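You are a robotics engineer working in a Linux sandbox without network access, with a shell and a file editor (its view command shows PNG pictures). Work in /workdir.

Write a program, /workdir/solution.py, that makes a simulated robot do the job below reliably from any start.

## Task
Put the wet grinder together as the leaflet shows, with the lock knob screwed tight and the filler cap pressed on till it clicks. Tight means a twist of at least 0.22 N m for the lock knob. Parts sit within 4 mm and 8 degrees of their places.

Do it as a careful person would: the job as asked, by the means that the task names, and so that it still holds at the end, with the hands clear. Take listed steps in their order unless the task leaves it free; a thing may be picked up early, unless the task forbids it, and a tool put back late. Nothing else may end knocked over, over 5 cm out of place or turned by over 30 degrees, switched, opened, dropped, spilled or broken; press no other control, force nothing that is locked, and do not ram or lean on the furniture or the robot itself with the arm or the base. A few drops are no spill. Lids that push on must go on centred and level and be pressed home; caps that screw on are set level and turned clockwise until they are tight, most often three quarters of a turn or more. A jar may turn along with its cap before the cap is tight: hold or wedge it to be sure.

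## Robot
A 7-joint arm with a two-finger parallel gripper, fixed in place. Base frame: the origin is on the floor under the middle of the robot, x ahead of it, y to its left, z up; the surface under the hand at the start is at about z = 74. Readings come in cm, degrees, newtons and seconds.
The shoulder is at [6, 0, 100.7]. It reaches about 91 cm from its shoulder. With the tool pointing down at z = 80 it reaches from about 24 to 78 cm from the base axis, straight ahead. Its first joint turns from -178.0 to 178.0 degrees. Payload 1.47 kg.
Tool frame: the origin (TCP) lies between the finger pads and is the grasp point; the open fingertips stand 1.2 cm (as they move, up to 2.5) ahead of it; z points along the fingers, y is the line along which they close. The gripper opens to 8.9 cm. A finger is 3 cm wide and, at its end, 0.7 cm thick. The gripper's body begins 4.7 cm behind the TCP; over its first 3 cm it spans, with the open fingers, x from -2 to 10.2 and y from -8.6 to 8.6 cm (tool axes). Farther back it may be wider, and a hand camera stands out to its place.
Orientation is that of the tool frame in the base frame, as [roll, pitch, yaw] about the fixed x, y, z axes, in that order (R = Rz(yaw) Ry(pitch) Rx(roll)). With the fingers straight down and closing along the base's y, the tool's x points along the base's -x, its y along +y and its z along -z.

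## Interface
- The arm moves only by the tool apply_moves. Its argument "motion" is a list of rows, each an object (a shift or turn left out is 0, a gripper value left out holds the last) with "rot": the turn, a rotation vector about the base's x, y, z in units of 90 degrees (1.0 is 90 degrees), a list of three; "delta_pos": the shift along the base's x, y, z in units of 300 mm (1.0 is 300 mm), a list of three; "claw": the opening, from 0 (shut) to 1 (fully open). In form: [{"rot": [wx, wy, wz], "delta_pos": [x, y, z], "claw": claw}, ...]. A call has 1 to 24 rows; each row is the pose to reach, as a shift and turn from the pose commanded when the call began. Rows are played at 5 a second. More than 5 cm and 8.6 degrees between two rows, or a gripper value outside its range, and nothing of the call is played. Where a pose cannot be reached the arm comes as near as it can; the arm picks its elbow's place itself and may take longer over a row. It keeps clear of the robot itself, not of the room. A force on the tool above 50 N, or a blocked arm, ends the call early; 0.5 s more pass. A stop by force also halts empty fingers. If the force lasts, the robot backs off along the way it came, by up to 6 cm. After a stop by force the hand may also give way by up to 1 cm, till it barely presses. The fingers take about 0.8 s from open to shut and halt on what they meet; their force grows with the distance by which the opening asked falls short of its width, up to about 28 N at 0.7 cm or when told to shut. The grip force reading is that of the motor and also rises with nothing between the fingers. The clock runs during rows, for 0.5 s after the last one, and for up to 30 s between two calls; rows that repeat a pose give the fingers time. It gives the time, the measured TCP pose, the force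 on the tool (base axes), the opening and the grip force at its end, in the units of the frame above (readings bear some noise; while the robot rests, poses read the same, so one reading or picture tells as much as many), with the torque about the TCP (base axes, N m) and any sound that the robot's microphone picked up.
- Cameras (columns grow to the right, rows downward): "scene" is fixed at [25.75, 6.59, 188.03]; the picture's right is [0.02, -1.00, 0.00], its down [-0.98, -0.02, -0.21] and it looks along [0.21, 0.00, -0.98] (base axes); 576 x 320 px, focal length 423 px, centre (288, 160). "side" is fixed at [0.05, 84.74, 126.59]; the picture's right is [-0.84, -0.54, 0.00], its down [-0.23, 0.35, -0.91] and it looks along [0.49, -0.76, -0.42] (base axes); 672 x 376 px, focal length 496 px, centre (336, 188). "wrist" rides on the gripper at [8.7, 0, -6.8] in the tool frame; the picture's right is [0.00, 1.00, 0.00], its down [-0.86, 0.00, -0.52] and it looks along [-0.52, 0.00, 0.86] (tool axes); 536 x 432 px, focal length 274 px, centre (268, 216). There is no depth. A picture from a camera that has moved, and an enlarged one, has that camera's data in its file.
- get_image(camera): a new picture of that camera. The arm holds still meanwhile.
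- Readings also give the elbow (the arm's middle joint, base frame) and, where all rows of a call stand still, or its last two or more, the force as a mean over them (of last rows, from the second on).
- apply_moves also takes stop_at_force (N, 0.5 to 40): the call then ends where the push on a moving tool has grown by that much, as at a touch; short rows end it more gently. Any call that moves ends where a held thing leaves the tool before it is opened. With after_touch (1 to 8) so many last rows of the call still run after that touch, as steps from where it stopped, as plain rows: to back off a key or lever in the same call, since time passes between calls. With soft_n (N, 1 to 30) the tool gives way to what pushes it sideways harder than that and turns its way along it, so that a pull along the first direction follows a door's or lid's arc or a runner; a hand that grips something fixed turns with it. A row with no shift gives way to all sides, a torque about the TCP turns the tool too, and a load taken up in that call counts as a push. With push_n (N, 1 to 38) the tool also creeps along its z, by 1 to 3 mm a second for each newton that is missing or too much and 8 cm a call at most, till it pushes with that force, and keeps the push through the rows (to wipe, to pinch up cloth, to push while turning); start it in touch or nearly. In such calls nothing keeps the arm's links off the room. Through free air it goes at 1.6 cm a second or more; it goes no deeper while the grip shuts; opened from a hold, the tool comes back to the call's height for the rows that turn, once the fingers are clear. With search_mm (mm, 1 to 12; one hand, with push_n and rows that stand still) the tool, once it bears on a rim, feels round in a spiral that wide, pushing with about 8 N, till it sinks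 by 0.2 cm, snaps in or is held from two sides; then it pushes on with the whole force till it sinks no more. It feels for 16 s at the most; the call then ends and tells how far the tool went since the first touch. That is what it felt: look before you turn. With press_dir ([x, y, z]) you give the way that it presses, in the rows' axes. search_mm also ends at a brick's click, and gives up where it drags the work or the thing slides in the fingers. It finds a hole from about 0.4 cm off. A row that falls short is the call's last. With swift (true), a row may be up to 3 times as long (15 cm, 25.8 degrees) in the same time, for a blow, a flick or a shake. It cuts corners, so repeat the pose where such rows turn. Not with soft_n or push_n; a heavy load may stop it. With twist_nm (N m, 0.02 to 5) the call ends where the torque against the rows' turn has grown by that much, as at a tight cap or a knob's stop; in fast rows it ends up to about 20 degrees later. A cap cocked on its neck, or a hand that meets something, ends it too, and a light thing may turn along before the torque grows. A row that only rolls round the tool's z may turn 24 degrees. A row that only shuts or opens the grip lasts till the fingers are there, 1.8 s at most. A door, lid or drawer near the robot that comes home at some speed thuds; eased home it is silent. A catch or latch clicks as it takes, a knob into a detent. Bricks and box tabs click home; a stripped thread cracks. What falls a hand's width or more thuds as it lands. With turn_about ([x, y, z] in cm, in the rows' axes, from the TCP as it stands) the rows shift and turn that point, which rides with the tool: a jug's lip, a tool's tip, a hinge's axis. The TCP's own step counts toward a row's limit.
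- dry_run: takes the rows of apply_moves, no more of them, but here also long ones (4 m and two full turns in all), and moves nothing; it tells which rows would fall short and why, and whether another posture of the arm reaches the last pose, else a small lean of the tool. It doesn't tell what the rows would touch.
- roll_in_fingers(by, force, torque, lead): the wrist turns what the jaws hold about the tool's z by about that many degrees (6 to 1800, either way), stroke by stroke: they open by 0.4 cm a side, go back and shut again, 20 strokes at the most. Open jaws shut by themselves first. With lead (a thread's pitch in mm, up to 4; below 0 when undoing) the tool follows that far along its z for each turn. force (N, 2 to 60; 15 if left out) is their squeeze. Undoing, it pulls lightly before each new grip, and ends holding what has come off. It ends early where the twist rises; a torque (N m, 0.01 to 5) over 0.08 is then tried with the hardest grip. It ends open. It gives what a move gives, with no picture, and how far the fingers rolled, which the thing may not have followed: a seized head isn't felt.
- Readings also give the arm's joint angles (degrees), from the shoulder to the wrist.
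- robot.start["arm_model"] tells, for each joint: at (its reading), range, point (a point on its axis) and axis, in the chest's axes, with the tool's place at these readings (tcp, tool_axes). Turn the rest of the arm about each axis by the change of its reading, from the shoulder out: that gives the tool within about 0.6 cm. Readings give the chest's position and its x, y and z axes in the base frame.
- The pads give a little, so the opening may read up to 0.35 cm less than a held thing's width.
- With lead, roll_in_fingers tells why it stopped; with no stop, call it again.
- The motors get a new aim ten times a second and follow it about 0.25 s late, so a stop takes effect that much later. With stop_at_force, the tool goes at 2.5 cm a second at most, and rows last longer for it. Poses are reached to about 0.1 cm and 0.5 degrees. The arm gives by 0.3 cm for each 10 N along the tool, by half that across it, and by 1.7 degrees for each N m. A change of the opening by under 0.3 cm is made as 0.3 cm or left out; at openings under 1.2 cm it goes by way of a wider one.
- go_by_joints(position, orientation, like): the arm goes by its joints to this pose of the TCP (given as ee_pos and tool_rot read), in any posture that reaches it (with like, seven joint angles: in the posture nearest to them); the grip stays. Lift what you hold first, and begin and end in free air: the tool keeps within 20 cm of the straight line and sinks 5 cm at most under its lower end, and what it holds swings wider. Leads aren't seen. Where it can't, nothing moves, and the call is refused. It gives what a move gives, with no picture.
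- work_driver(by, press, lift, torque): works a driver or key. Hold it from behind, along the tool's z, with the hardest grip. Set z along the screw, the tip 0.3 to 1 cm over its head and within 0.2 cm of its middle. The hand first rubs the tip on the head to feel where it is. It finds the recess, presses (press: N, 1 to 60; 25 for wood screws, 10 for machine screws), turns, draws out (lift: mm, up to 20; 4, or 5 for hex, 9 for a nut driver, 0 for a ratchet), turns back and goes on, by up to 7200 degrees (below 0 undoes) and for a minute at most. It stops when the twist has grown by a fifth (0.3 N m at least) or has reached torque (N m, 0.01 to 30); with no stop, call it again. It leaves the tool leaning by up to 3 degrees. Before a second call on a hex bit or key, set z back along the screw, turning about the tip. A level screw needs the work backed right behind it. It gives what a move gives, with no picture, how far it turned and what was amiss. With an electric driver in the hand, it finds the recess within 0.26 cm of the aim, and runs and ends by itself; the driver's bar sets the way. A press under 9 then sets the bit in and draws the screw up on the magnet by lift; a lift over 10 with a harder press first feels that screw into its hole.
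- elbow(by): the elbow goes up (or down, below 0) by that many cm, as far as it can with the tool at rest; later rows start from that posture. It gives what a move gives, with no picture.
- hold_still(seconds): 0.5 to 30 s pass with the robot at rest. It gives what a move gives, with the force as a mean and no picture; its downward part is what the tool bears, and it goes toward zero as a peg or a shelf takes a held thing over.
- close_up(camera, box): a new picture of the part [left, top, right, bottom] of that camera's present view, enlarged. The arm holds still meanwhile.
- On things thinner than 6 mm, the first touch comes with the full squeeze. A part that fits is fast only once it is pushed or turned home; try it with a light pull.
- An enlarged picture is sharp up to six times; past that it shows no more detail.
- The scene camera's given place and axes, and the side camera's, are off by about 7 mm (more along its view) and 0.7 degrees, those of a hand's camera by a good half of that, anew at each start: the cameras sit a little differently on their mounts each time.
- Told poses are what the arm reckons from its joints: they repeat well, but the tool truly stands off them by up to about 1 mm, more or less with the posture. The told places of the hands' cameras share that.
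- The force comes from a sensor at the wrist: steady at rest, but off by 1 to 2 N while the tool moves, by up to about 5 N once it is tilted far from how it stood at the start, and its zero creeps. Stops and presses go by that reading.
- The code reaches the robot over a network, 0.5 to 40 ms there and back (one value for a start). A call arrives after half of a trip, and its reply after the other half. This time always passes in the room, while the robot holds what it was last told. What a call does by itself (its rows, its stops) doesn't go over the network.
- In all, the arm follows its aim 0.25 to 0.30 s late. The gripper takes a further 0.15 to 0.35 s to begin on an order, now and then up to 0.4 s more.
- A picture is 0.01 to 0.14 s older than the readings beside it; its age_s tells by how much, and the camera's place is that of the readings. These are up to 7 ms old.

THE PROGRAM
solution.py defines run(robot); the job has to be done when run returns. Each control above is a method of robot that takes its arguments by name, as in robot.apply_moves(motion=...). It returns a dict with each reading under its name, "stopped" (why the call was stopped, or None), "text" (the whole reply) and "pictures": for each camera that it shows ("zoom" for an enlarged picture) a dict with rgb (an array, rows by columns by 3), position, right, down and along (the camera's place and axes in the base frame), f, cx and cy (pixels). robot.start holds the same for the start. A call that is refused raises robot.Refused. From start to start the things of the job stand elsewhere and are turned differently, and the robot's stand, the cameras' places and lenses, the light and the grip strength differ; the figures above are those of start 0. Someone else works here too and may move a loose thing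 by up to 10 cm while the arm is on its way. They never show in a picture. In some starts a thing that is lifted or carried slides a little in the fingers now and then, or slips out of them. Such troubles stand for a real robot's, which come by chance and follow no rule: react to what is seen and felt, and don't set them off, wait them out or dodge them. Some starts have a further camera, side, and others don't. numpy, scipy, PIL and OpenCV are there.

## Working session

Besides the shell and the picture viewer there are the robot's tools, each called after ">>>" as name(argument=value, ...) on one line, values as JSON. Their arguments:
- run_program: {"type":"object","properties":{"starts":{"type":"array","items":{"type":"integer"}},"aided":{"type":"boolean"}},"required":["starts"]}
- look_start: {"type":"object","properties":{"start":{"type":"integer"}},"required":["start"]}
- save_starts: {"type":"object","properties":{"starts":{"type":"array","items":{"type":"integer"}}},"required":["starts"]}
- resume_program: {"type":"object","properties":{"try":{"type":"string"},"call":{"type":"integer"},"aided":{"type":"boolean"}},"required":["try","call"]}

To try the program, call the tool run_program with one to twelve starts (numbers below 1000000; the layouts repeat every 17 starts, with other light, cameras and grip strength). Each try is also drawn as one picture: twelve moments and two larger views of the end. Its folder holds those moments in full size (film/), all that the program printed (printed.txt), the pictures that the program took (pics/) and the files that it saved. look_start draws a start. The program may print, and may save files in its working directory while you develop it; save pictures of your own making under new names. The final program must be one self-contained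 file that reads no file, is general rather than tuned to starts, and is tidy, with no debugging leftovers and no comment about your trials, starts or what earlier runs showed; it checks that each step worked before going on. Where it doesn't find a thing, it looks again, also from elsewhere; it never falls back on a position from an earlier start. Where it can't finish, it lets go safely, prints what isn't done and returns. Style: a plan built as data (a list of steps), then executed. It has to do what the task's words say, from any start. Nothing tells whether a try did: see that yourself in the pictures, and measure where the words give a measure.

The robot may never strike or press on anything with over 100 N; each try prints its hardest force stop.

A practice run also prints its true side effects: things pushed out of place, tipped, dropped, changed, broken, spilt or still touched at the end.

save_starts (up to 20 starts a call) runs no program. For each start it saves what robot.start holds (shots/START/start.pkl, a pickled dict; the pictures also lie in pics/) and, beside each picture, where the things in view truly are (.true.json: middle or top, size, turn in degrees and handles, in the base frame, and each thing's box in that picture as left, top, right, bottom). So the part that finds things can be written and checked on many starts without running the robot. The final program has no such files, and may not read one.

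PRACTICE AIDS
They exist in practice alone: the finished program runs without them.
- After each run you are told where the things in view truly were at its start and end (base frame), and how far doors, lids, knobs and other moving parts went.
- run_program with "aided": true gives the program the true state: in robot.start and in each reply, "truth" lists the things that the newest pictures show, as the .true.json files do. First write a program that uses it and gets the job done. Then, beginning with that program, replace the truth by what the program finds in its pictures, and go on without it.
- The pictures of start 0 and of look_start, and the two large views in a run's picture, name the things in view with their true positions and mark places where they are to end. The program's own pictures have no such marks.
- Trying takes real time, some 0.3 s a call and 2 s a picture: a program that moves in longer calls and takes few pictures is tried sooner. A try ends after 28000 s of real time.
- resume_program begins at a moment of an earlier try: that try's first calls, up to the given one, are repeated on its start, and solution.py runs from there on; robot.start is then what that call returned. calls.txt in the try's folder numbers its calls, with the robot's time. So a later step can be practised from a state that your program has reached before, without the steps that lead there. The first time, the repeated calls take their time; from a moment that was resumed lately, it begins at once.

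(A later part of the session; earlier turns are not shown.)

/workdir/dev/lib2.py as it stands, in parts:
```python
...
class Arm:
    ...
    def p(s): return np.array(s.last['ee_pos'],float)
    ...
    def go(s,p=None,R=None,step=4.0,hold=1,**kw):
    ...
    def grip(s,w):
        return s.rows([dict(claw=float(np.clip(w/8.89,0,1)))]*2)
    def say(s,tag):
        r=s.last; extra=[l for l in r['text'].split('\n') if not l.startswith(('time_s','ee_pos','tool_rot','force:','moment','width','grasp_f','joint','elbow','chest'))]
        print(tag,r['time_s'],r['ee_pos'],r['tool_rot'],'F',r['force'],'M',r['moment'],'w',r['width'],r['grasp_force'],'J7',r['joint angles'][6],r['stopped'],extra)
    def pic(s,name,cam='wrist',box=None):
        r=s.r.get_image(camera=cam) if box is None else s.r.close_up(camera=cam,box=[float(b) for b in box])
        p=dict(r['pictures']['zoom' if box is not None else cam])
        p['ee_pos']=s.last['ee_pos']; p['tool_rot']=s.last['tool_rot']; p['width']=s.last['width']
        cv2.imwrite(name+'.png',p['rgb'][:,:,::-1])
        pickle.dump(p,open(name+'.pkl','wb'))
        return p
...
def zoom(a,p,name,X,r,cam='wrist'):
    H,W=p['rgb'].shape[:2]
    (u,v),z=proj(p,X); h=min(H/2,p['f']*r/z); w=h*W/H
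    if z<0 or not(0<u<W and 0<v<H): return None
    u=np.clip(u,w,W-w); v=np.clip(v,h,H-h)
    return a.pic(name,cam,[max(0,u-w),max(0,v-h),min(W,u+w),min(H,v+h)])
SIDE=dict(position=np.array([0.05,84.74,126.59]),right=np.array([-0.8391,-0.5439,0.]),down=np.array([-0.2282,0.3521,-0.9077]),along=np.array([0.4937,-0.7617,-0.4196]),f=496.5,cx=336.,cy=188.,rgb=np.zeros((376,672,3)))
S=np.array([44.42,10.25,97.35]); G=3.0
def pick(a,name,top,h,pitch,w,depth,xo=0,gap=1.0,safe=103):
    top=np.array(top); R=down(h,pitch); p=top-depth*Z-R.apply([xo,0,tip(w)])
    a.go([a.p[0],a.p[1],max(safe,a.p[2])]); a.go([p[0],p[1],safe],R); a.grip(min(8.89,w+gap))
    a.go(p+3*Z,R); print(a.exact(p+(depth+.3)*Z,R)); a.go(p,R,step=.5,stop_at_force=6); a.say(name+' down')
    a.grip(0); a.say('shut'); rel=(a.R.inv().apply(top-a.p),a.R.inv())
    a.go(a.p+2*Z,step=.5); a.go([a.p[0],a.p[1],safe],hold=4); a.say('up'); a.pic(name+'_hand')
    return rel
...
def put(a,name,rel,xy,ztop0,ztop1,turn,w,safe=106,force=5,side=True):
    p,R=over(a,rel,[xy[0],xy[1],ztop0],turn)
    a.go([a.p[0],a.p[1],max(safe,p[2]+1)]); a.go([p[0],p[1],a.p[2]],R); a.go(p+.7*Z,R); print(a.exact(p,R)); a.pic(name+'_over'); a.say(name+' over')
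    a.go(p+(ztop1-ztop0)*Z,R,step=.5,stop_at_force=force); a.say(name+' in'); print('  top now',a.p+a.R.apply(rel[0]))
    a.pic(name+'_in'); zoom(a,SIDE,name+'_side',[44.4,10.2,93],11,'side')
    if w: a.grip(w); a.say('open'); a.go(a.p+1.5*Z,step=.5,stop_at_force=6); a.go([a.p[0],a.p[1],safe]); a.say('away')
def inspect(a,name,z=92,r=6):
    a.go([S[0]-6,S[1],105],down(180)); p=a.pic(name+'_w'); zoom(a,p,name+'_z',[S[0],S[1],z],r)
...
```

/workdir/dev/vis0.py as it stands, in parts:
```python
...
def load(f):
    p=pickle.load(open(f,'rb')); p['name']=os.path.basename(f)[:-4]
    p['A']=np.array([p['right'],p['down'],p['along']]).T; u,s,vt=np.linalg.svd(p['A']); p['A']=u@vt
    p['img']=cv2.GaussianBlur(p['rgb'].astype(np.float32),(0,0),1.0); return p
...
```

```bash
cd /workdir; cat runs/012_start0/printed.txt | cut -c1-260 | head -120; tail -5 runs/012_start0/calls.txt; cat solution.py | tail -90
```

```text
med res [('hz', 0.3)]
hz [44.39 10.24 92.51  2.93]
[ 0.05  0.06 -0.02]
wiper1 down 246.5 [43.44, -8.2, 82.06] [-179.9, -0.1, -90.9] F [-0.2, 0.1, -0.2] M [-0.01, -0.03, 0.01] w 2.45 0.1 J7 78.3 None []
shut 247.9 [43.44, -8.2, 82.07] [-179.9, -0.1, -90.4] F [-0.2, 0.1, -0.2] M [-0.02, -0.01, 0.01] w 1.51 27.6 J7 77.8 None ['mean force: [-0.27, 0.14, -0.03]']
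up 251.8 [43.43, -8.22, 103.01] [-179.9, -0.1, -90.4] F [-0.1, 0.1, -0.5] M [-0.01, -0.03, 0.0] w 1.51 27.5 J7 76.3 None ['mean force: [-0.43, 0.11, -0.37]']
[-0.07  0.05  0.05]
wiper1 over 259.3 [48.5, 10.49, 96.76] [180.0, -0.5, 3.5] F [-0.1, 0.0, -0.5] M [0.0, -0.01, 0.0] w 1.51 28.0 J7 9.2 None []
wiper1 in 262.0 [48.59, 10.45, 92.55] [-180.0, 0.0, 3.5] F [-0.6, 0.0, 0.7] M [0.0, 0.01, 0.01] w 1.51 27.8 J7 9.6 stopped in row 11: the force on the tool changed by as much as was asked; the commanded pose now lies on the row's line, as far along as the tool
  top now [48.   10.43 91.54]
search 269.8 [48.49, 10.3, 92.52] [-179.6, -0.7, 2.0] F [-0.5, 0.4, 1.2] M [-0.01, 0.0, 0.01] w 1.48 28.6 J7 10.5 stopped in row 10: it sank and bears again, or is held from two sides; the commanded pose is now the measured one ['mean force: [-1.12, 0.27, 7.32
[47.92 10.3  91.5 ]
med res [('hz', 0.4)]
hz [44.48 10.2  92.55  2.74]
[0.06 0.04 0.11]
wiper2 down 285.8 [43.34, -16.21, 82.04] [-179.9, 0.3, 89.2] F [-0.2, 0.2, -0.3] M [-0.02, -0.04, 0.0] w 2.59 0.1 J7 -114.2 None []
shut 287.3 [43.34, -16.22, 82.05] [-179.9, -0.2, 89.2] F [-0.5, -0.1, -0.2] M [0.0, -0.05, 0.01] w 1.48 27.9 J7 -115.0 None ['mean force: [-0.35, -0.02, -0.21]']
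up 291.2 [43.28, -16.2, 103.0] [-179.8, -0.1, 89.2] F [-0.3, 0.0, -0.6] M [0.01, -0.06, 0.0] w 1.48 27.9 J7 -106.4 None ['mean force: [-0.55, 0.0, -0.39]']
[0.04 0.   0.  ]
wiper2 over 298.6 [40.32, 10.0, 96.69] [-179.9, 0.0, 2.9] F [-2.2, -0.2, -0.5] M [0.01, 0.08, 0.0] w 1.48 28.2 J7 9.1 None []
wiper2 in 299.7 [40.32, 10.01, 96.34] [-179.9, -0.2, 2.9] F [-1.4, 0.1, 0.1] M [-0.01, 0.0, 0.0] w 1.48 27.6 J7 9.1 stopped in row 3: the force on the tool changed by as much as was asked; the commanded pose now lies on the row's line, as far along as the tool
  top now [40.92 10.04 95.35]
search 307.8 [40.1, 9.88, 92.44] [-179.3, -2.2, 2.9] F [-0.8, 0.0, 0.7] M [-0.01, -0.11, 0.0] w 1.48 28.0 J7 8.7 stopped in row 10: it sank and bears again, or is held from two sides; the commanded pose is now the measured one ['mean force: [-2.68, 0.56, 5.14]
[40.74  9.92 91.47]
med res [('pz', 0.0)]
pz [ 54.01 -14.93  76.19   0.  ]
med res [('pz2', 0.0)]
pz2 [ 54.74 -15.26  76.19   0.  ]
[-0.07  0.05 -0.03]
plate down 326.7 [54.75, -15.29, 77.73] [-179.8, 0.3, 0.0] F [-0.2, 0.2, -0.5] M [-0.01, -0.04, 0.01] w 3.28 0.0 J7 -22.0 None []
shut 328.2 [54.75, -15.29, 77.75] [-179.9, 0.3, 0.0] F [-0.2, 0.4, -0.1] M [-0.05, -0.05, 0.01] w 2.41 27.9 J7 -22.0 None ['mean force: [-0.28, 0.28, -0.23]']
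up 332.3 [54.8, -15.3, 103.0] [-179.8, 0.3, 0.0] F [-0.2, 0.0, -1.1] M [0.01, -0.04, 0.01] w 2.41 27.9 J7 -18.4 None ['mean force: [-0.46, 0.07, -0.8]']
[ 0.03 -0.01  0.07]
plate over 338.5 [44.46, 10.21, 101.08] [180.0, 0.1, 0.0] F [-0.3, -0.1, -1.2] M [0.01, -0.06, 0.0] w 2.41 28.3 J7 13.2 None []
plate in 341.5 [44.53, 10.28, 96.28] [-179.9, 0.2, 0.0] F [3.1, 0.2, -0.9] M [0.01, -0.14, 0.0] w 2.41 28.5 J7 13.3 stopped in row 12: the force on the tool changed by as much as was asked; the commanded pose now lies on the row's line, as far along as the too
  top now [44.53 10.31 94.72]
open 343.1 [44.4, 10.25, 96.19] [-179.9, 0.7, 0.0] F [-0.2, 0.0, -0.6] M [0.01, -0.03, 0.0] w 3.13 0.0 J7 13.2 None ['mean force: [1.38, 0.16, -0.97]']
away 345.8 [44.37, 10.28, 106.02] [-179.9, 0.4, 0.0] F [-0.2, 0.0, -0.8] M [0.01, -0.03, -0.01] w 3.13 0.1 J7 13.1 None []
[-0.    0.02  0.04]
spring down 355.9 [59.9, -15.91, 77.46] [-179.7, 0.0, 0.0] F [-0.2, 0.0, -0.5] M [0.01, -0.04, 0.0] w 2.81 0.0 J7 -20.8 None []
shut 357.5 [59.9, -15.92, 77.48] [-179.7, 0.0, 0.0] F [-0.2, 0.0, 0.1] M [0.01, -0.04, 0.0] w 1.8 28.0 J7 -20.8 None ['mean force: [-0.25, 0.01, -0.15]']
up 361.6 [59.9, -15.89, 102.99] [-179.7, 0.0, 0.0] F [-0.3, 0.1, -0.5] M [0.0, -0.06, 0.0] w 1.8 27.7 J7 -18.4 None ['mean force: [-0.5, 0.1, -0.23]']
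[0.03 0.   0.  ]
spring over 367.9 [44.46, 10.19, 100.78] [-179.7, 0.1, 0.0] F [-0.3, 0.2, -0.5] M [-0.02, -0.06, 0.0] w 1.8 28.1 J7 12.7 None []
spring in 370.6 [44.44, 10.18, 97.18] [-179.7, -0.3, 0.0] F [-0.5, -0.1, 0.2] M [0.0, -0.05, 0.0] w 1.8 28.5 J7 12.9 stopped in row 10: the force on the tool changed by as much as was asked; the commanded pose now lies on the row's line, as far along as the to
  top now [44.44 10.24 95.95]
open 372.0 [44.44, 10.18, 97.18] [-179.7, -0.3, 0.0] F [-0.4, 0.1, -0.5] M [0.0, -0.08, -0.01] w 2.59 0.1 J7 12.9 None ['mean force: [-0.41, 0.12, -0.39]']
away 374.5 [44.5, 10.24, 106.02] [-179.7, -0.3, 0.0] F [-0.3, 0.3, -0.7] M [-0.03, -0.06, 0.0] w 2.59 0.1 J7 12.8 None []
[-0.05 -0.03 -0.01]
knob down 386.1 [68.04, -10.13, 77.89] [179.9, 0.1, -0.6] F [-0.6, 0.2, -0.6] M [-0.01, -0.1, 0.0] w 4.79 0.1 J7 -10.5 None []
shut 388.0 [68.03, -10.13, 77.89] [-179.8, 0.2, -0.5] F [-0.3, 0.4, -0.6] M [-0.02, -0.08, 0.0] w 3.82 27.8 J7 -10.8 None ['mean force: [-0.39, 0.31, -0.65]']
up 392.1 [68.0, -10.12, 102.98] [-179.8, 0.2, -0.5] F [-0.3, 0.1, -1.0] M [0.0, -0.06, 0.0] w 3.82 27.3 J7 -9.9 None ['mean force: [-0.63, 0.19, -0.71]']
[ 0.02 -0.04 -0.01]
knob over 398.6 [44.47, 10.18, 101.15] [-179.8, 0.2, -0.5] F [-0.3, 0.5, -0.9] M [-0.06, -0.07, 0.0] w 3.82 27.4 J7 13.5 None []
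knob in 400.1 [44.54, 10.27, 100.08] [-179.8, 0.1, -0.5] F [-0.2, 0.6, 0.1] M [-0.05, -0.09, 0.01] w 3.82 27.0 J7 13.6 stopped in row 5: the force on the tool changed by as much as was asked; the commanded pose now lies on the row's line, as far along as the t
  top now [44.51 10.3  98.97]
308 398.6 s apply_moves
309 398.6 s get_image
310 400.1 s apply_moves
311 400.1 s get_image
312 400.1 s close_up
    C,A=cam(p,he); q=(X-C)@A
    return np.stack([p['cx']-.5+p['f']*q[...,0]/q[...,2],p['cy']-.5+p['f']*q[...,1]/q[...,2]],-1)
def ray(p,he,uv):
    C,A=cam(p,he); d=A@np.array([(uv[0]+.5-p['cx'])/p['f'],(uv[1]+.5-p['cy'])/p['f'],1]); return C,d/np.linalg.norm(d)
def circ(r,z,n=40,c=(0,0),a0=0,a1=360):
    a=np.radians(a0+(a1-a0)*(np.arange(n)+.5)/n)
    return np.c_[c[0]+r*np.cos(a),c[1]+r*np.sin(a),z+0*a,-np.sin(a),np.cos(a),0*a]
def line(a,b,n=6,m=.12):
    a=np.array(a,float);b=np.array(b,float);t=np.linspace(m,1-m,n)[:,None]
    return np.c_[a+(b-a)*t,np.tile((b-a)/np.linalg.norm(b-a),(n,1))]
def rect(hx,hy,z,c=(0,0),n=6,m=.15):
    P=[(c[0]+sx*hx,c[1]+sy*hy,z) for sx,sy in[(1,1),(-1,1),(-1,-1),(1,-1)]]
    return np.vstack([line(P[i],P[(i+1)%4],n,m) for i in range(4)])
def sil(a,b,r,C,n=6):
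    a=np.array(a,float);b=np.array(b,float);ax=(b-a)/np.linalg.norm(b-a);d=C-a;d=d-(d@ax)*ax;D=np.linalg.norm(d);d/=D
    k=min(r/D,1); return np.vstack([line(a+o,b+o,n,.03) for o in [r*(k*d+s*np.sqrt(1-k*k)*np.cross(ax,d)) for s in(1,-1)]])
def place(M,x,y,z,yaw):
    R=Rot.from_euler('z',yaw,degrees=True).as_matrix(); return np.c_[M[:,:3]@R.T+[x,y,z],M[:,3:]@R.T]
def local(C,x,y,z,yaw): return Rot.from_euler('z',-yaw,degrees=True).apply(C-[x,y,z])
def edges(p,he,M,rng):
    uv=gproj(p,he,M[:,:3]); t=gproj(p,he,M[:,:3]+.01*M[:,3:])-uv; t/=np.linalg.norm(t,axis=1)[:,None]+1e-12
    n=np.c_[-t[:,1],t[:,0]]; s=np.arange(-rng-2,rng+2.01,.5)
    pr=0
    for k in(-3,-1.5,0,1.5,3):
        q=(uv[:,None]+s[None,:,None]*n[:,None]+k*t[:,None]).astype(np.float32)
        pr=pr+cv2.remap(p['img'],q[...,0],q[...,1],cv2.INTER_LINEAR,borderMode=cv2.BORDER_REPLICATE)/5
    g=np.linalg.norm(pr[:,2:]-pr[:,:-2],axis=2); s=s[1:-1]
    pk=(g[:,1:-1]>=g[:,2:])&(g[:,1:-1]>g[:,:-2]); sc=np.where(pk,g[:,1:-1]*np.exp(-.5*(s[1:-1]/(.7*rng))**2),0)
    i=sc.argmax(1)+1; r=np.arange(len(i)); a,b,c=g[r,i-1],g[r,i],g[r,i+1]
    off=s[i]+.25*(a-c)/np.minimum(a-2*b+c,-1e-6); H,W=p['img'].shape[:2]
    ok=(sc.max(1)>2.5)&(uv[:,0]>4)&(uv[:,0]<W-5)&(uv[:,1]>4)&(uv[:,1]<H-5)
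    return uv+off[:,None]*n,n,ok
def fit(P,free,obs,rngs,verbose=True,prior=None):
    """P dict; obs: list of (picture, fn(P,C)->M)"""
    def he(P): return np.array([P['h%d'%i] for i in range(6)])
    for rng in rngs:
        E=[edges(p,he(P),f(P,cam(p,he(P))[0]),rng) for p,f in obs]
        def res(x,split=False):
            Q=dict(P); Q.update(zip(free,x)); h=he(Q)
            r=[(((gproj(p,h,f(Q,cam(p,h)[0])[:,:3])-e)*n).sum(1))*ok for (p,f),(e,n,ok) in zip(obs,E)]
            return r if split else np.concatenate(r+([[(Q[k]-v)*w for k,(v,w) in prior.items()]] if prior else []))
        s=least_squares(res,[P[k] for k in free],loss='cauchy',f_scale=max(1,rng/4),max_nfev=12,diff_step=None)
        P.update(zip(free,s.x))
    if verbose: print('med res',[(p['name'],round(float(np.median(abs(r))),1)) for (p,f),r in zip(obs,res(s.x,True))])
    return P
def draw(P,obs,out,n=5,W=360):
    h=np.array([P['h%d'%i] for i in range(6)]); l=[]
    for p,f in obs:
        im=p['rgb'][:,:,::-1].copy(); s=W/im.shape[1]; im=cv2.resize(im,None,fx=s,fy=s,interpolation=cv2.INTER_AREA)
        for u,v in (gproj(p,h,f(P,cam(p,h)[0])[:,:3])+.5)*s-.5:
            if abs(u)<5e3 and abs(v)<5e3: cv2.circle(im,(int(u*16),int(v*16)),14,(0,255,0),-1,cv2.LINE_AA,4)
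        cv2.putText(im,p['name'],(3,14),0,0.5,(0,255,255),1); l.append(im)
    while len(l)%n: l.append(np.zeros_like(l[0]))
    cv2.imwrite(out,np.vstack([np.hstack(l[i:i+n]) for i in range(0,len(l),n)]))
def tri(ps,he,uvs):
    A=0;b=0
    for p,uv in zip(ps,uvs):
        C,d=ray(p,he,uv); M=np.eye(3)-np.outer(d,d); A=A+M;b=b+M@C
    return np.linalg.solve(A,b)

HE={'h0': 0.23003950574509702, 'h1': 0.03891426580897647, 'h2': -0.002205532570573639, 'h3': 0.4631680914915381, 'h4': -0.19325952685345563, 'h5': -0.339100192376813}
def fitpose(name,M,x,y,z,a,free,rngs=(20,12,8,4)):
    P=dict(HE,x=x,y=y,z=z,a=a); f=lambda P,C: place(M,P['x'],P['y'],P['z'],P['a'])
    fit(P,free,[(load(name+'.pkl'),f)],rngs); r=np.array([P[k] for k in 'xyza']); print(name,r); return r
HOLD=np.vstack([rect(1.636,1.636,0)]+[rect(.387,.387,-1.347,(s*3.6,0),3,.3) for s in(1,-1)])
def holder(a):
    a.go([S[0]-6,S[1],105],down(180)); p=a.pic('hw'); zoom(a,p,'hz',[S[0],S[1],92],5)
    return fitpose('hz',HOLD,S[0],S[1],92.4,3,['x','y','z','a'])
def run(robot):
    a=Arm(robot)
    for nm,top,h,xo,ang,turn in [('wiper1',[43.462,-7.615,81.06],89.2,-.6,0,90),('wiper2',[43.35,-15.615,81.06],269.2,.6,180,-90)]:
        H=holder(a)
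        rel=pick(a,nm,top,h,0,1.48,1.5,xo=xo)
        xy=H[:2]+3.6*np.array([np.cos(np.radians(H[3]+ang)),np.sin(np.radians(H[3]+ang))])
        put(a,nm,rel,xy,95.7,90.5,H[3]+.8+turn,0,safe=108)
        a.rows([dict(delta_pos=[0,0,0])]*10,push_n=10,search_mm=3); a.say('search'); print(a.p+a.R.apply(rel[0]))
        a.grip(2.3); a.go(a.p+1.5*Z,step=.5,stop_at_force=6); a.go([a.p[0],a.p[1],105])
    inspect(a,'wipers',90,10)
    a.go([44,-15,100],down(180)); p=a.pic('pw'); a.go([46,-15,93]); p=a.pic('pw'); zoom(a,p,'pz',[54.5,-15.2,75.5],4)
    M=np.vstack([circ(2.841,-1.189),circ(1.141,0),circ(.449,0,20)])
    P=fitpose('pz',M,54.5,-15.2,76.19,0,['x','y'])
    if 1:
        a.go([52,-17,88]); p=a.pic('pw2'); zoom(a,p,'pz2',[54.5,-15.2,75.5],4); P=fitpose('pz2',M,54.5,-15.2,76.19,0,['x','y'])
    rel=pick(a,'plate',P[:3],180,0,2.28,0.95)
    put(a,'plate',rel,S,S[2]+2.1,93.5,0,3.1)
    rel=pick(a,'spring',[59.891,-15.856,76.25],180,0,1.8,1.3)
    put(a,'spring',rel,S,S[2]+2.2,95.5,0,2.6)
    inspect(a,'spring',94,4)
    rel=pick(a,'knob',[68.0,-10.1,76.78],179.3,0,3.8,1.3)
    put(a,'knob',rel,S,S[2]+2.7,96.5,0,0)
```

View /workdir/start0/pics/000_scene.png

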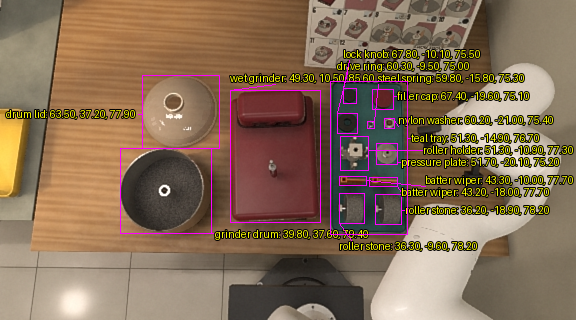

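```bash
cd /workdir; ls shots/0 shots/0/pics runs/012_start0 | head -100; cat shots/0/pics/*scene.true.json | python3 -c "
import json,sys
d=json.load(sys.stdin)
for t in (d if isinstance(d,list) else d.get('things',d)): print(t)
"; cat dev/sheet.txt | head -40
```

```text
runs/012_start0:
calls.txt
film
film.png
hw.pkl
hw.png
hz.pkl
hz.png
knob_hand.pkl
knob_hand.png
knob_in.pkl
knob_in.png
knob_over.pkl
knob_over.png
knob_side.pkl
knob_side.png
pics
plate_hand.pkl
plate_hand.png
plate_in.pkl
plate_in.png
plate_over.pkl
plate_over.png
plate_side.pkl
plate_side.png
printed.txt
pw.pkl
pw.png
pw2.pkl
pw2.png
pz.pkl
pz.png
pz2.pkl
pz2.png
solution.py
spring_hand.pkl
spring_hand.png
spring_in.pkl
spring_in.png
spring_over.pkl
spring_over.png
spring_side.pkl
spring_side.png
spring_w.pkl
spring_w.png
spring_z.pkl
spring_z.png
wiper1_hand.pkl
wiper1_hand.png
wiper1_in.pkl
wiper1_in.png
wiper1_over.pkl
wiper1_over.png
wiper1_side.pkl
wiper1_side.png
wiper2_hand.pkl
wiper2_hand.png
wiper2_in.pkl
wiper2_in.png
wiper2_over.pkl
wiper2_over.png
wiper2_side.pkl
wiper2_side.png
wipers_w.pkl
wipers_w.png
wipers_z.pkl
wipers_z.png

shots/0:
pics
start.pkl

shots/0/pics:
000_scene.json
000_scene.png
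000_scene.true.json
000_side.json
000_side.png
000_side.true.json
000_wrist.json
000_wrist.png
000_wrist.true.json
{'name': 'wet grinder', 'centre': [49.3, 10.5, 85.6], 'size': [22.4, 33.1, 23.3], 'yaw': -87.0, 'tilt': 0, 'foot_top_z': [74.0, 97.3], 'box': [230, 90, 320, 222]}
{'name': 'drive ring', 'centre': [60.3, -9.5, 75.0], 'size': [5.4, 5.1, 1.2], 'yaw': -91.0, 'tilt': 0, 'foot_top_z': [74.4, 75.6], 'box': [337, 113, 357, 133]}
{'name': 'grinder drum', 'centre': [39.8, 37.6, 79.4], 'size': [20.4, 20.4, 10.8], 'yaw': -88.0, 'tilt': 0, 'foot_top_z': [74.0, 84.8], 'box': [120, 148, 211, 233]}
{'name': 'nylon washer', 'centre': [60.2, -21.0, 75.4], 'size': [2.8, 2.6, 0.5], 'yaw': -91.0, 'tilt': 0, 'foot_top_z': [75.2, 75.7], 'box': [384, 118, 394, 128]}
{'name': 'roller holder', 'centre': [51.3, -10.9, 77.3], 'size': [7.0, 8.4, 5.9], 'yaw': -91.0, 'tilt': 0, 'foot_top_z': [74.4, 80.3], 'box': [340, 136, 368, 170]}
{'name': 'roller stone', 'centre': [36.3, -9.6, 78.2], 'size': [5.8, 7.6, 7.6], 'yaw': -91.0, 'tilt': 0, 'foot_top_z': [74.4, 82.0], 'box': [339, 193, 364, 223]}
{'name': 'batter wiper', 'centre': [43.3, -10.0, 77.7], 'size': [1.5, 6.4, 6.6], 'yaw': 179.0, 'tilt': 0, 'foot_top_z': [74.4, 81.0], 'box': [339, 176, 366, 185]}
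{'name': 'roller stone', 'centre': [36.2, -18.9, 78.2], 'size': [5.8, 7.6, 7.6], 'yaw': -91.0, 'tilt': 0, 'foot_top_z': [74.4, 82.0], 'box': [375, 194, 401, 224]}
{'name': 'batter wiper', 'centre': [43.2, -18.0, 77.7], 'size': [1.5, 6.4, 6.6], 'yaw': 179.0, 'tilt': 0, 'foot_top_z': [74.4, 81.0], 'box': [369, 177, 397, 186]}
{'name': 'pressure plate', 'centre': [51.7, -20.1, 75.2], 'size': [5.8, 5.5, 1.7], 'yaw': -91.0, 'tilt': 0, 'foot_top_z': [74.4, 76.1], 'box': [376, 143, 397, 164]}
{'name': 'steel spring', 'centre': [59.8, -15.8, 75.3], 'size': [1.8, 1.8, 1.8], 'yaw': -91.0, 'tilt': 0, 'foot_top_z': [74.4, 76.2], 'box': [367, 121, 374, 128]}
{'name': 'drum lid', 'centre': [63.5, 37.2, 77.9], 'size': [21.5, 21.5, 7.8], 'yaw': -94.0, 'tilt': 0, 'foot_top_z': [74.0, 81.8], 'box': [142, 75, 219, 148]}
{'name': 'lock knob', 'centre': [67.8, -10.1, 75.5], 'size': [3.8, 3.8, 2.3], 'yaw': -91.0, 'tilt': 0, 'foot_top_z': [74.4, 76.7], 'box': [343, 88, 356, 103]}
{'name': 'filler cap', 'centre': [67.4, -19.6, 75.1], 'size': [5.6, 5.6, 1.4], 'yaw': -91.0, 'tilt': 0, 'foot_top_z': [74.4, 75.8], 'box': [372, 89, 393, 109]}
{'name': 'teal tray', 'centre': [51.3, -14.9, 76.7], 'size': [20.0, 42.0, 5.4], 'yaw': -91.0, 'tilt': 0, 'foot_top_z': [74.0, 79.4], 'box': [330, 81, 407, 234]}
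0 [46.97, -25.44, 107.11] [180.0, 0.0, -179.9] [0.0, -0.02, 100.7] {'scene': ([26.0, 7.0, 188.0], (320, 576), 423), 'wrist': ([38.0, -25.0, 114.0], (432, 536), 274), 'side': ([0.0, 85.0, 127.0], (376, 672), 496)}
1 [33.8, -13.28, 113.24] [-180.0, 0.0, -179.9] [0.01, -0.0, 100.71] {'scene': ([12.0, 34.0, 185.0], (320, 576), 325), 'wrist': ([25.0, -13.0, 120.0], (432, 536), 274), 'side': ([-20.0, 82.0, 127.0], (376, 672), 516)}
2 [9.79, -42.99, 110.08] [180.0, 0.0, -180.0] [-0.03, 0.01, 100.7] {'scene': ([17.0, 4.0, 219.0], (320, 576), 440), 'wrist': ([1.0, -43.0, 117.0], (432, 536), 274), 'side': ([41.0, 86.0, 142.0], (376, 672), 516)}
3 [49.1, 0.89, 103.96] [180.0, 0.0, 179.8] [-0.0, -0.0, 100.68] {'scene': ([19.0, 33.0, 186.0], (320, 576), 368), 'wrist': ([41.0, 1.0, 111.0], (432, 536), 274), 'side': ([-53.0, 72.0, 128.0], (376, 672), 454)}
4 [40.85, 25.13, 108.2] [-180.0, 0.0, 180.0] [-0.01, -0.02, 100.71] {'scene': ([43.0, 27.0, 191.0], (320, 576), 387), 'wrist': ([32.0, 25.0, 115.0], (432, 536), 274), 'side': ([-42.0, 63.0, 133.0], (376, 672), 490)}
5 [37.86, 37.65, 110.97] [-180.0, -0.1, 180.0] [0.0, 0.0, 100.7] {'scene': ([23.0, 18.0, 186.0], (320, 576), 388), 'wrist': ([29.0, 38.0, 118.0], (432, 536), 274), 'side': ([10.0, 123.0, 122.0], (376, 672), 516)}
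6 [40.92, 14.16, 102.24] [180.0, -0.1, 179.9] [0.0, 0.0, 100.7] {'scene': ([51.0, 54.0, 191.0], (320, 576), 339), 'wrist': ([32.0, 14.0, 109.0], (432, 536), 274), 'side': ([-53.0, 34.0, 128.0], (376, 672), 516)}
7 [41.54, -4.06, 103.67] [179.9, 0.0, -179.9] [-0.01, 0.0, 100.71] {'scene': ([38.0, -9.0, 190.0], (320, 576), 372), 'wrist': ([33.0, -4.0, 110.0], (432, 536), 274), 'side': ([-29.0, 109.0, 135.0], (376, 672), 516)}
8 [38.37, -7.77, 111.45] [180.0, 0.0, 180.0] [-0.01, -0.0, 100.7] {'scene': ([29.0, 28.0, 192.0], (320, 576), 399), 'wrist': ([30.0, -8.0, 118.0], (432, 536), 274), 'side': ([-61.0, 47.0, 124.0], (376, 672), 516)}
9 [40.73, 22.03, 103.96] [179.9, 0.1, -179.9] [0.01, -0.01, 100.7] {'scene': ([21.0, -15.0, 182.0], (320, 576), 419), 'wrist': ([32.0, 22.0, 111.0], (432, 536), 274), 'side': ([13.0, 84.0, 127.0], (376, 672), 502)}
10 [36.78, -7.25, 112.15] [179.8, 0.0, 179.8] [-0.01, 0.0, 100.71] {'scene': ([29.0, -23.0, 188.0], (320, 576), 352), 'wrist': ([28.0, -7.0, 119.0], (432, 536), 274), 'side': ([61.0, 54.0, 131.0], (376, 672), 484)}
11 [33.03, -40.64, 109.56] [179.9, 0.0, -179.9] [-0.0, 0.01, 100.7] {'scene': ([13.0, -36.0, 189.0], (320, 576), 384), 'wrist': ([24.0, -41.0, 116.0], (432, 536), 274), 'side': ([48.0, 64.0, 128.0], (376, 672), 516)}
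12 [44.61, -29.32, 104.62] [179.9, 0.0, -179.9] [0.0, 0.01, 100.71] {'scene': ([35.0, 10.0, 192.0], (320, 576), 389), 'wrist': ([36.0, -29.0, 111.0], (432, 536), 274), 'side': ([-30.0, 107.0, 142.0], (376, 672), 516)}
13 [38.65, 13.72, 106.48] [180.0, 0.1, -179.9] [-0.02, 0.01, 100.7] {'scene': ([32.0, -45.0, 219.0], (320, 576), 440), 'wrist': ([30.0, 14.0, 113.0], (432, 536), 274), 'side': ([-10.0, 66.0, 121.0], (376, 672), 516)}
14 [11.44, 40.95, 102.93] [-180.0, 0.0, -179.9] [0.0, 0.01, 100.71] {'scene': ([26.0, 19.0, 192.0], (320, 576), 404), 'wrist': ([3.0, 41.0, 110.0], (432, 536), 274), 'side': ([-62.0, 51.0, 129.0], (376, 672), 516)}
15 [39.06, -3.51, 109.45] [179.9, -0.1, 179.9] [-0.0, 0.0, 100.69] {'scene': ([24.0, -6.0, 190.0], (320, 576), 423), 'wrist': ([30.0, -4.0, 116.0], (432, 536), 274), 'side': ([8.0, 88.0, 130.0], (376, 672), 507)}
16 [38.98, 20.74, 107.43] [180.0, -0.1, 179.7] [-0.0, -0.0, 100.71] {'scene': ([23.0, -0.0, 218.0], (320, 576), 440), 'wrist': ([30.0, 21.0, 114.0], (432, 536), 274), 'side': ([-50.0, 38.0, 126.0], (376, 672), 516)}
--- 0
   batter wiper [43.2, -18.0, 77.7] [1.5, 6.4, 6.6] 179.0 [74.4, 81.0]
   batter wiper [43.3, -10.0, 77.7] [1.5, 6.4, 6.6] 179.0 [74.4, 81.0]
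   drive ring [60.3, -9.5, 75.0] [5.4, 5.1, 1.2] -91.0 [74.4, 75.6]
   drum lid [63.5, 37.2, 77.9] [21.5, 21.5, 7.8] -94.0 [74.0, 81.8]
   filler cap [67.4, -19.6, 75.1] [5.6, 5.6, 1.4] -91.0 [74.4, 75.8]
   grinder drum [39.8, 37.6, 79.4] [20.4, 20.4, 10.8] -88.0 [74.0, 84.8]
   lock knob [67.8, -10.1, 75.5] [3.8, 3.8, 2.3] -91.0 [74.4, 76.7]
   nylon washer [60.2, -21.0, 75.4] [2.8, 2.6, 0.5] -91.0 [75.2, 75.7]
   pressure plate [51.7, -20.1, 75.2] [5.8, 5.5, 1.7] -91.0 [74.4, 76.1]
   roller holder [51.3, -10.9, 77.3] [7.0, 8.4, 5.9] -91.0 [74.4, 80.3]
   roller stone [36.2, -18.9, 78.2] [5.8, 7.6, 7.6] -91.0 [74.4, 82.0]
   roller stone [36.3, -9.6, 78.2] [5.8, 7.6, 7.6] -91.0 [74.4, 82.0]
   steel spring [59.8, -15.8, 75.3] [1.8, 1.8, 1.8] -91.0 [74.4, 76.2]
   teal tray [51.3, -14.9, 76.7] [20.0, 42.0, 5.4] -91.0 [74.0, 79.4]
   wet grinder [49.3, 10.5, 85.6] [22.4, 33.1, 23.3] -87.0 [74.0, 97.3]
--- 1
   batter wiper [38.1, -5.7, 77.7] [1.5, 6.4, 6.6] -178.0 [74.4, 81.0]
   batter wiper [38.4, -13.7, 77.7] [1.5, 6.4, 6.6] -178.0 [74.4, 81.0]
   drive ring [55.1, -4.4, 75.0] [5.4, 5.1, 1.2] -88.0 [74.4, 75.6]
   drum lid [59.9, 45.4, 77.9] [21.5, 21.5, 7.8] -85.0 [74.0, 81.8]
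   filler cap [62.6, -14.1, 75.1] [5.6, 5.6, 1.4] -88.0 [74.4, 75.8]
   grinder drum [34.5, 42.5, 79.4] [20.4, 20.4, 10.8] -90.0 [74.0, 84.8]
```

View /workdir/dev/leaf.png

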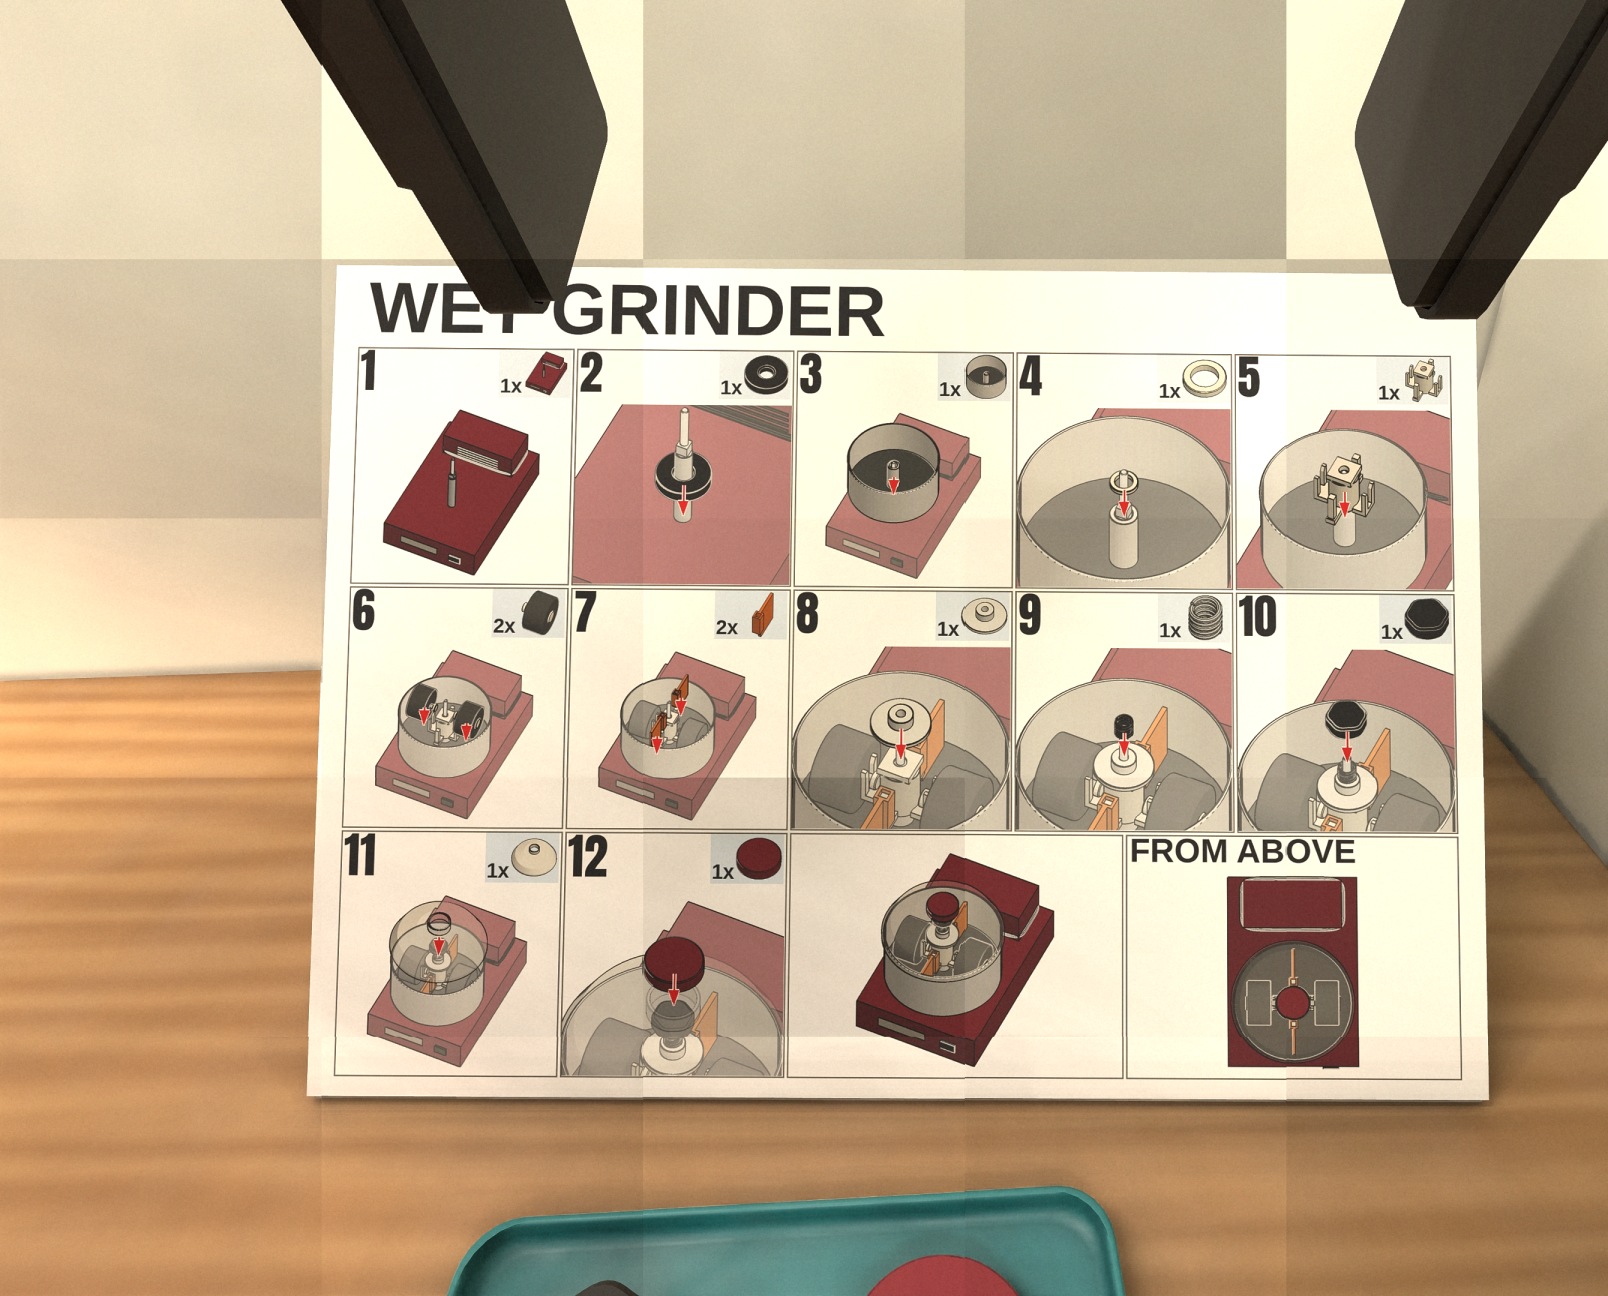

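```bash
cd /workdir; cat dev/lib2.py dev/vis0.py > solution.py; cat >> solution.py <<'EOF'
def run(robot):
    a=Arm(robot)
    a.last=robot.hold_still(seconds=0.5); a.say('start')
    for i in range(4):
        a.last=robot.roll_in_fingers(by=720,force=25,torque=0.3,lead=1.25); a.say('roll'); print(a.last['text']); print({k:v for k,v in a.last.items() if k not in('text','pictures')})
        a.pic('roll%d'%i); zoom(a,SIDE,'roll_side%d'%i,[44.4,10.2,96],6,'side')
        if a.last['stopped']: break
EOF
```

```text
(no output)
```

>>> resume_program(try="runs/012_start0", call=312)

```text
start 0: the program ran to its end; ended at 404 s after 4 calls; force stops 0; side effects: none; picture: runs/013_start0/film.png
truly, at the start (base frame, cm): wet grinder middle [49.3, 10.5, 85.6], turned -87.0 degrees; drive ring middle [60.3, -9.5, 75.0], turned -91.0 degrees; grinder drum middle [39.8, 37.6, 79.4], turned -88.0 degrees; nylon washer middle [60.2, -21.0, 75.4], turned -91.0 degrees; roller holder middle [51.3, -10.9, 77.3], turned -91.0 degrees; roller stone middle [36.3, -9.6, 78.2], turned -91.0 degrees; batter wiper middle [43.3, -10.0, 77.7], turned 179.0 degrees; roller stone middle [36.2, -18.9, 78.2], turned -91.0 degrees; batter wiper middle [43.2, -18.0, 77.7], turned 179.0 degrees; pressure plate middle [51.7, -20.1, 75.2], turned -91.0 degrees; steel spring middle [59.8, -15.8, 75.3], turned -91.0 degrees; drum lid middle [63.5, 37.2, 77.9], turned -94.0 degrees; lock knob middle [67.8, -10.1, 75.5], turned -91.0 degrees; filler cap middle [67.4, -19.6, 75.1], turned -91.0 degrees; teal tray middle [51.3, -14.9, 76.7], turned -91.0 degrees
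truly, at the end (base frame, cm): wet grinder middle [49.3, 10.5, 85.6], turned -87.0 degrees; grinder drum middle [44.4, 10.2, 88.1], turned -86.0 degrees; roller holder middle [44.3, 10.2, 89.4], turned -87.0 degrees; roller stone middle [44.5, 5.2, 88.3], turned -88.0 degrees; batter wiper middle [50.3, 10.5, 88.1], turned -87.0 degrees; roller stone middle [44.0, 15.3, 88.3], turned 93.0 degrees; batter wiper middle [38.3, 9.9, 88.1], turned 93.0 degrees; pressure plate middle [44.3, 10.2, 93.2], turned -82.0 degrees; steel spring middle [59.7, -15.8, 75.3], turned -91.0 degrees; drum lid middle [63.5, 37.2, 77.9], turned -94.0 degrees; lock knob middle [67.8, -10.1, 75.5], turned -91.0 degrees; filler cap middle [67.4, -19.6, 75.1], turned -91.0 degrees; teal tray middle [51.2, -14.9, 76.7], turned -91.0 degrees
start 401.8 [44.42, 10.26, 100.19] [179.4, 0.9, -0.4] F [-0.2, 0.4, -0.5] M [-0.05, -0.05, 0.01] w 0.0 22.8 J7 14.3 None ['mean force: [-0.33, 0.35, -0.49]']
roll 403.8 [44.42, 10.26, 100.18] [179.4, 0.9, -0.4] F [-0.3, 0.3, -0.5] M [-0.04, -0.07, 0.01] w 0.0 22.6 J7 14.3 the jaws are shut, and hold nothing ['mean force: [-0.34, 0.35, -0.49]', 'fingers rolled: 0.0', 'strokes: 0', 'stopped: the jaws are shut, and hold nothing']
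time_s: 403.8
ee_pos: [44.42, 10.26, 100.18]
tool_rot: [179.4, 0.9, -0.4]
force: [-0.3, 0.3, -0.5]
mean force: [-0.34, 0.35, -0.49]
moment: [-0.04, -0.07, 0.01]
width: 0.0
grasp_force: 22.6
joint angles: [8.4, -14.2, 6.2, 125.7, 1.2, 69.5, 14.3]
elbow: [3.81, 0.2, 130.41]
chest position: [0.0, -0.02, 100.7]
chest axes: [[1.0, 0.0, 0.0], [0.0, 1.0, 0.0], [0.0, 0.0, 1.0]]
fingers rolled: 0.0
strokes: 0
stopped: the jaws are shut, and hold nothing
{'stopped': 'the jaws are shut, and hold nothing', 'time_s': 403.8, 'ee_pos': [44.42, 10.26, 100.18], 'tool_rot': [179.4, 0.9, -0.4], 'force': [-0.3, 0.3, -0.5], 'mean force': [-0.34, 0.35, -0.49], 'moment': [-0.04, -0.07, 0.01], 'width': 0.0, 'grasp_force': 22.6, 'joint angles': [8.4, -14.2, 6.2, 125.7, 1.2, 69.5, 14.3], 'elbow': [3.81, 0.2, 130.41], 'chest position': [0.0, -0.02, 100.7], 'chest axes': [[1.0, 0.0, 0.0], [0.0, 1.0, 0.0], [0.0, 0.0, 1.0]], 'fingers rolled': 0.0, 'strokes': 0}
```

View /workdir/runs/013_start0/film.png

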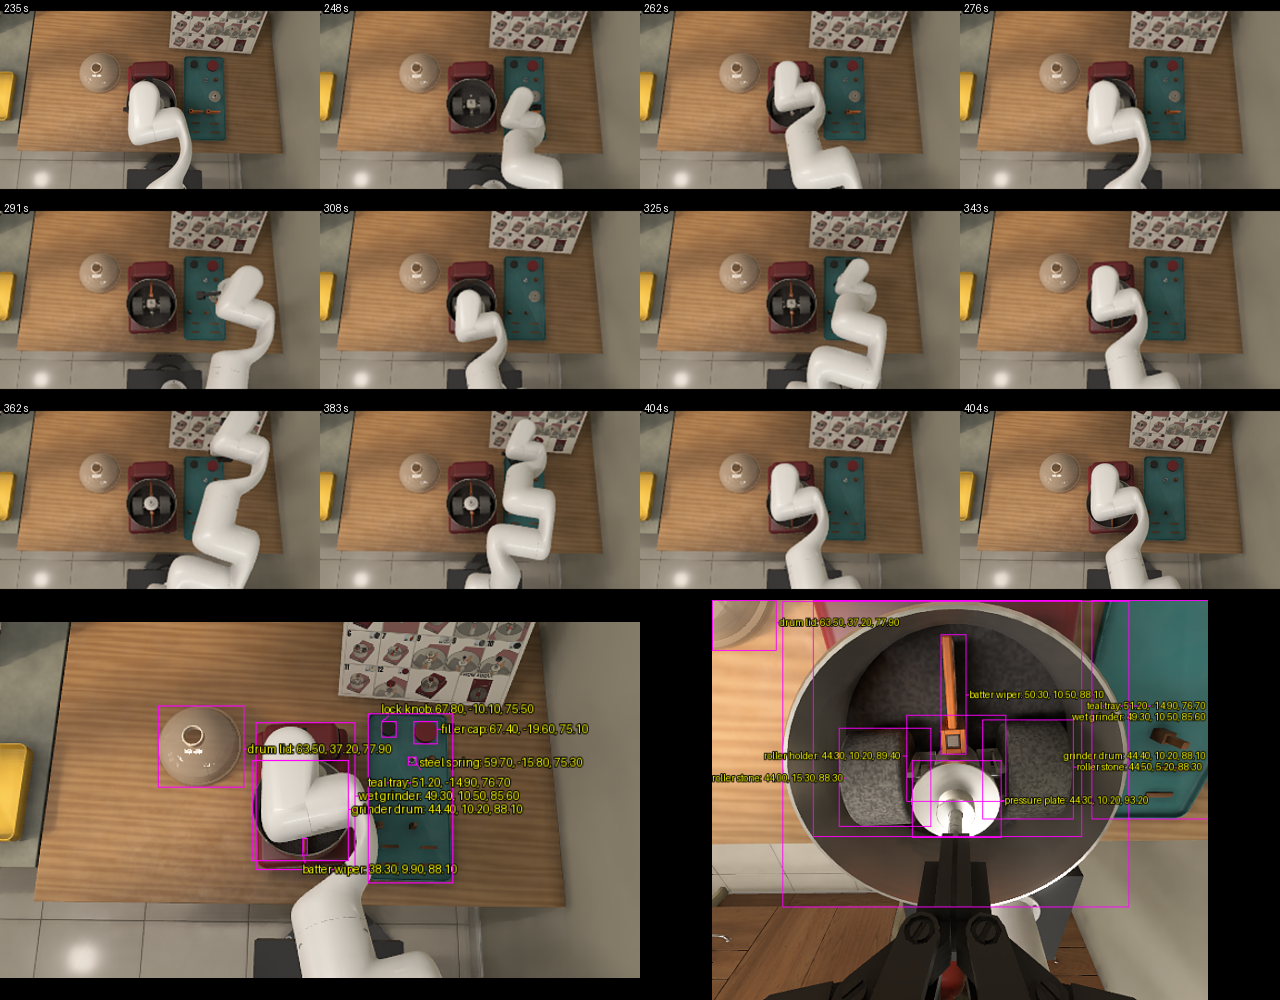

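```bash
cd /workdir; head -5 runs/013_start0/calls.txt; tail -50 runs/013_start0/calls.txt | tr '\n' ';'; echo; tail -48 runs/012_start0/calls.txt | tr '\n' ';'; ls runs/013_start0 runs/013_start0/film
```

```text
1 4.1 s go_by_joints
2 5.1 s apply_moves
3 9.0 s apply_moves
4 10.6 s apply_moves
5 12.5 s apply_moves
267 346.9 s apply_moves;268 349.2 s apply_moves;269 350.7 s apply_moves;270 352.6 s apply_moves;271 353.5 s apply_moves;272 354.5 s apply_moves;273 356.0 s apply_moves;274 357.6 s apply_moves;275 359.1 s apply_moves;276 361.6 s apply_moves;277 361.7 s get_image;278 362.6 s apply_moves;279 365.0 s apply_moves;280 366.1 s apply_moves;281 367.0 s apply_moves;282 368.0 s apply_moves;283 368.0 s get_image;284 370.4 s apply_moves;285 370.4 s get_image;286 370.4 s close_up;287 371.8 s apply_moves;288 373.1 s apply_moves;289 374.2 s apply_moves;290 375.4 s apply_moves;291 375.4 s get_image;292 375.4 s close_up;293 376.4 s apply_moves;294 379.1 s apply_moves;295 380.6 s apply_moves;296 382.6 s apply_moves;297 383.5 s apply_moves;298 384.5 s apply_moves;299 386.0 s apply_moves;300 387.7 s apply_moves;301 389.3 s apply_moves;302 391.8 s apply_moves;303 391.8 s get_image;304 392.9 s apply_moves;305 395.3 s apply_moves;306 396.5 s apply_moves;307 397.4 s apply_moves;308 398.3 s apply_moves;309 398.4 s get_image;310 400.7 s apply_moves;311 400.7 s get_image;312 400.8 s close_up;313 401.8 s hold_still;314 403.8 s roll_in_fingers;315 403.9 s get_image;316 403.9 s close_up;
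265 344.5 s apply_moves;266 345.8 s apply_moves;267 346.8 s apply_moves;268 349.1 s apply_moves;269 350.6 s apply_moves;270 352.5 s apply_moves;271 353.4 s apply_moves;272 354.4 s apply_moves;273 355.9 s apply_moves;274 357.5 s apply_moves;275 359.0 s apply_moves;276 361.6 s apply_moves;277 361.6 s get_image;278 362.5 s apply_moves;279 364.9 s apply_moves;280 366.0 s apply_moves;281 366.9 s apply_moves;282 367.9 s apply_moves;283 367.9 s get_image;284 370.6 s apply_moves;285 370.6 s get_image;286 370.6 s close_up;287 372.0 s apply_moves;288 373.3 s apply_moves;289 374.5 s apply_moves;290 375.6 s apply_moves;291 375.6 s get_image;292 375.7 s close_up;293 376.6 s apply_moves;294 379.3 s apply_moves;295 380.6 s apply_moves;296 382.7 s apply_moves;297 383.7 s apply_moves;298 384.6 s apply_moves;299 386.1 s apply_moves;300 388.0 s apply_moves;301 389.6 s apply_moves;302 392.1 s apply_moves;303 392.1 s get_image;304 393.2 s apply_moves;305 395.6 s apply_moves;306 396.7 s apply_moves;307 397.6 s apply_moves;308 398.6 s apply_moves;309 398.6 s get_image;310 400.1 s apply_moves;311 400.1 s get_image;312 400.1 s close_up;runs/013_start0:
calls.txt
film
film.png
pics
printed.txt
roll0.pkl
roll0.png
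roll_side0.pkl
roll_side0.png
solution.py

runs/013_start0/film:
00_235s.png
01_248s.png
02_262s.png
03_276s.png
04_291s.png
05_308s.png
06_325s.png
07_343s.png
08_362s.png
09_383s.png
10_404s.png
11_404s.png
```

```bash
cd /workdir; cat dev/lib2.py dev/vis0.py > solution.py; cat >> solution.py <<'EOF'
def run(robot):
    a=Arm(robot)
    a.last=robot.hold_still(seconds=0.5); a.say('start')
    a.go([a.p[0],a.p[1],106]); a.grip(3)
    rel=pick(a,'spring',[59.891,-15.856,76.25],180,0,1.8,1.3)
    put(a,'spring',rel,S,S[2]+2.2,95.5,0,2.6)
    rel=pick(a,'knob',[68.0,-10.1,76.78],179.3,0,3.8,1.3)
    put(a,'knob',rel,S,S[2]+2.7,96.5,0,0)
    for i in range(4):
        a.last=robot.roll_in_fingers(by=720,force=25,torque=0.3,lead=1.25); a.say('roll'); print({k:v for k,v in a.last.items() if k not in('text','pictures')})
        a.pic('roll%d'%i); zoom(a,SIDE,'roll_side%d'%i,[44.4,10.2,96],6,'side')
        if a.last['stopped']: break
    a.go(a.p+4*Z,step=1); zoom(a,SIDE,'end_side',[44.4,10.2,96],6,'side'); inspect(a,'knob',96,4)
EOF
```

```text
(no output)
```

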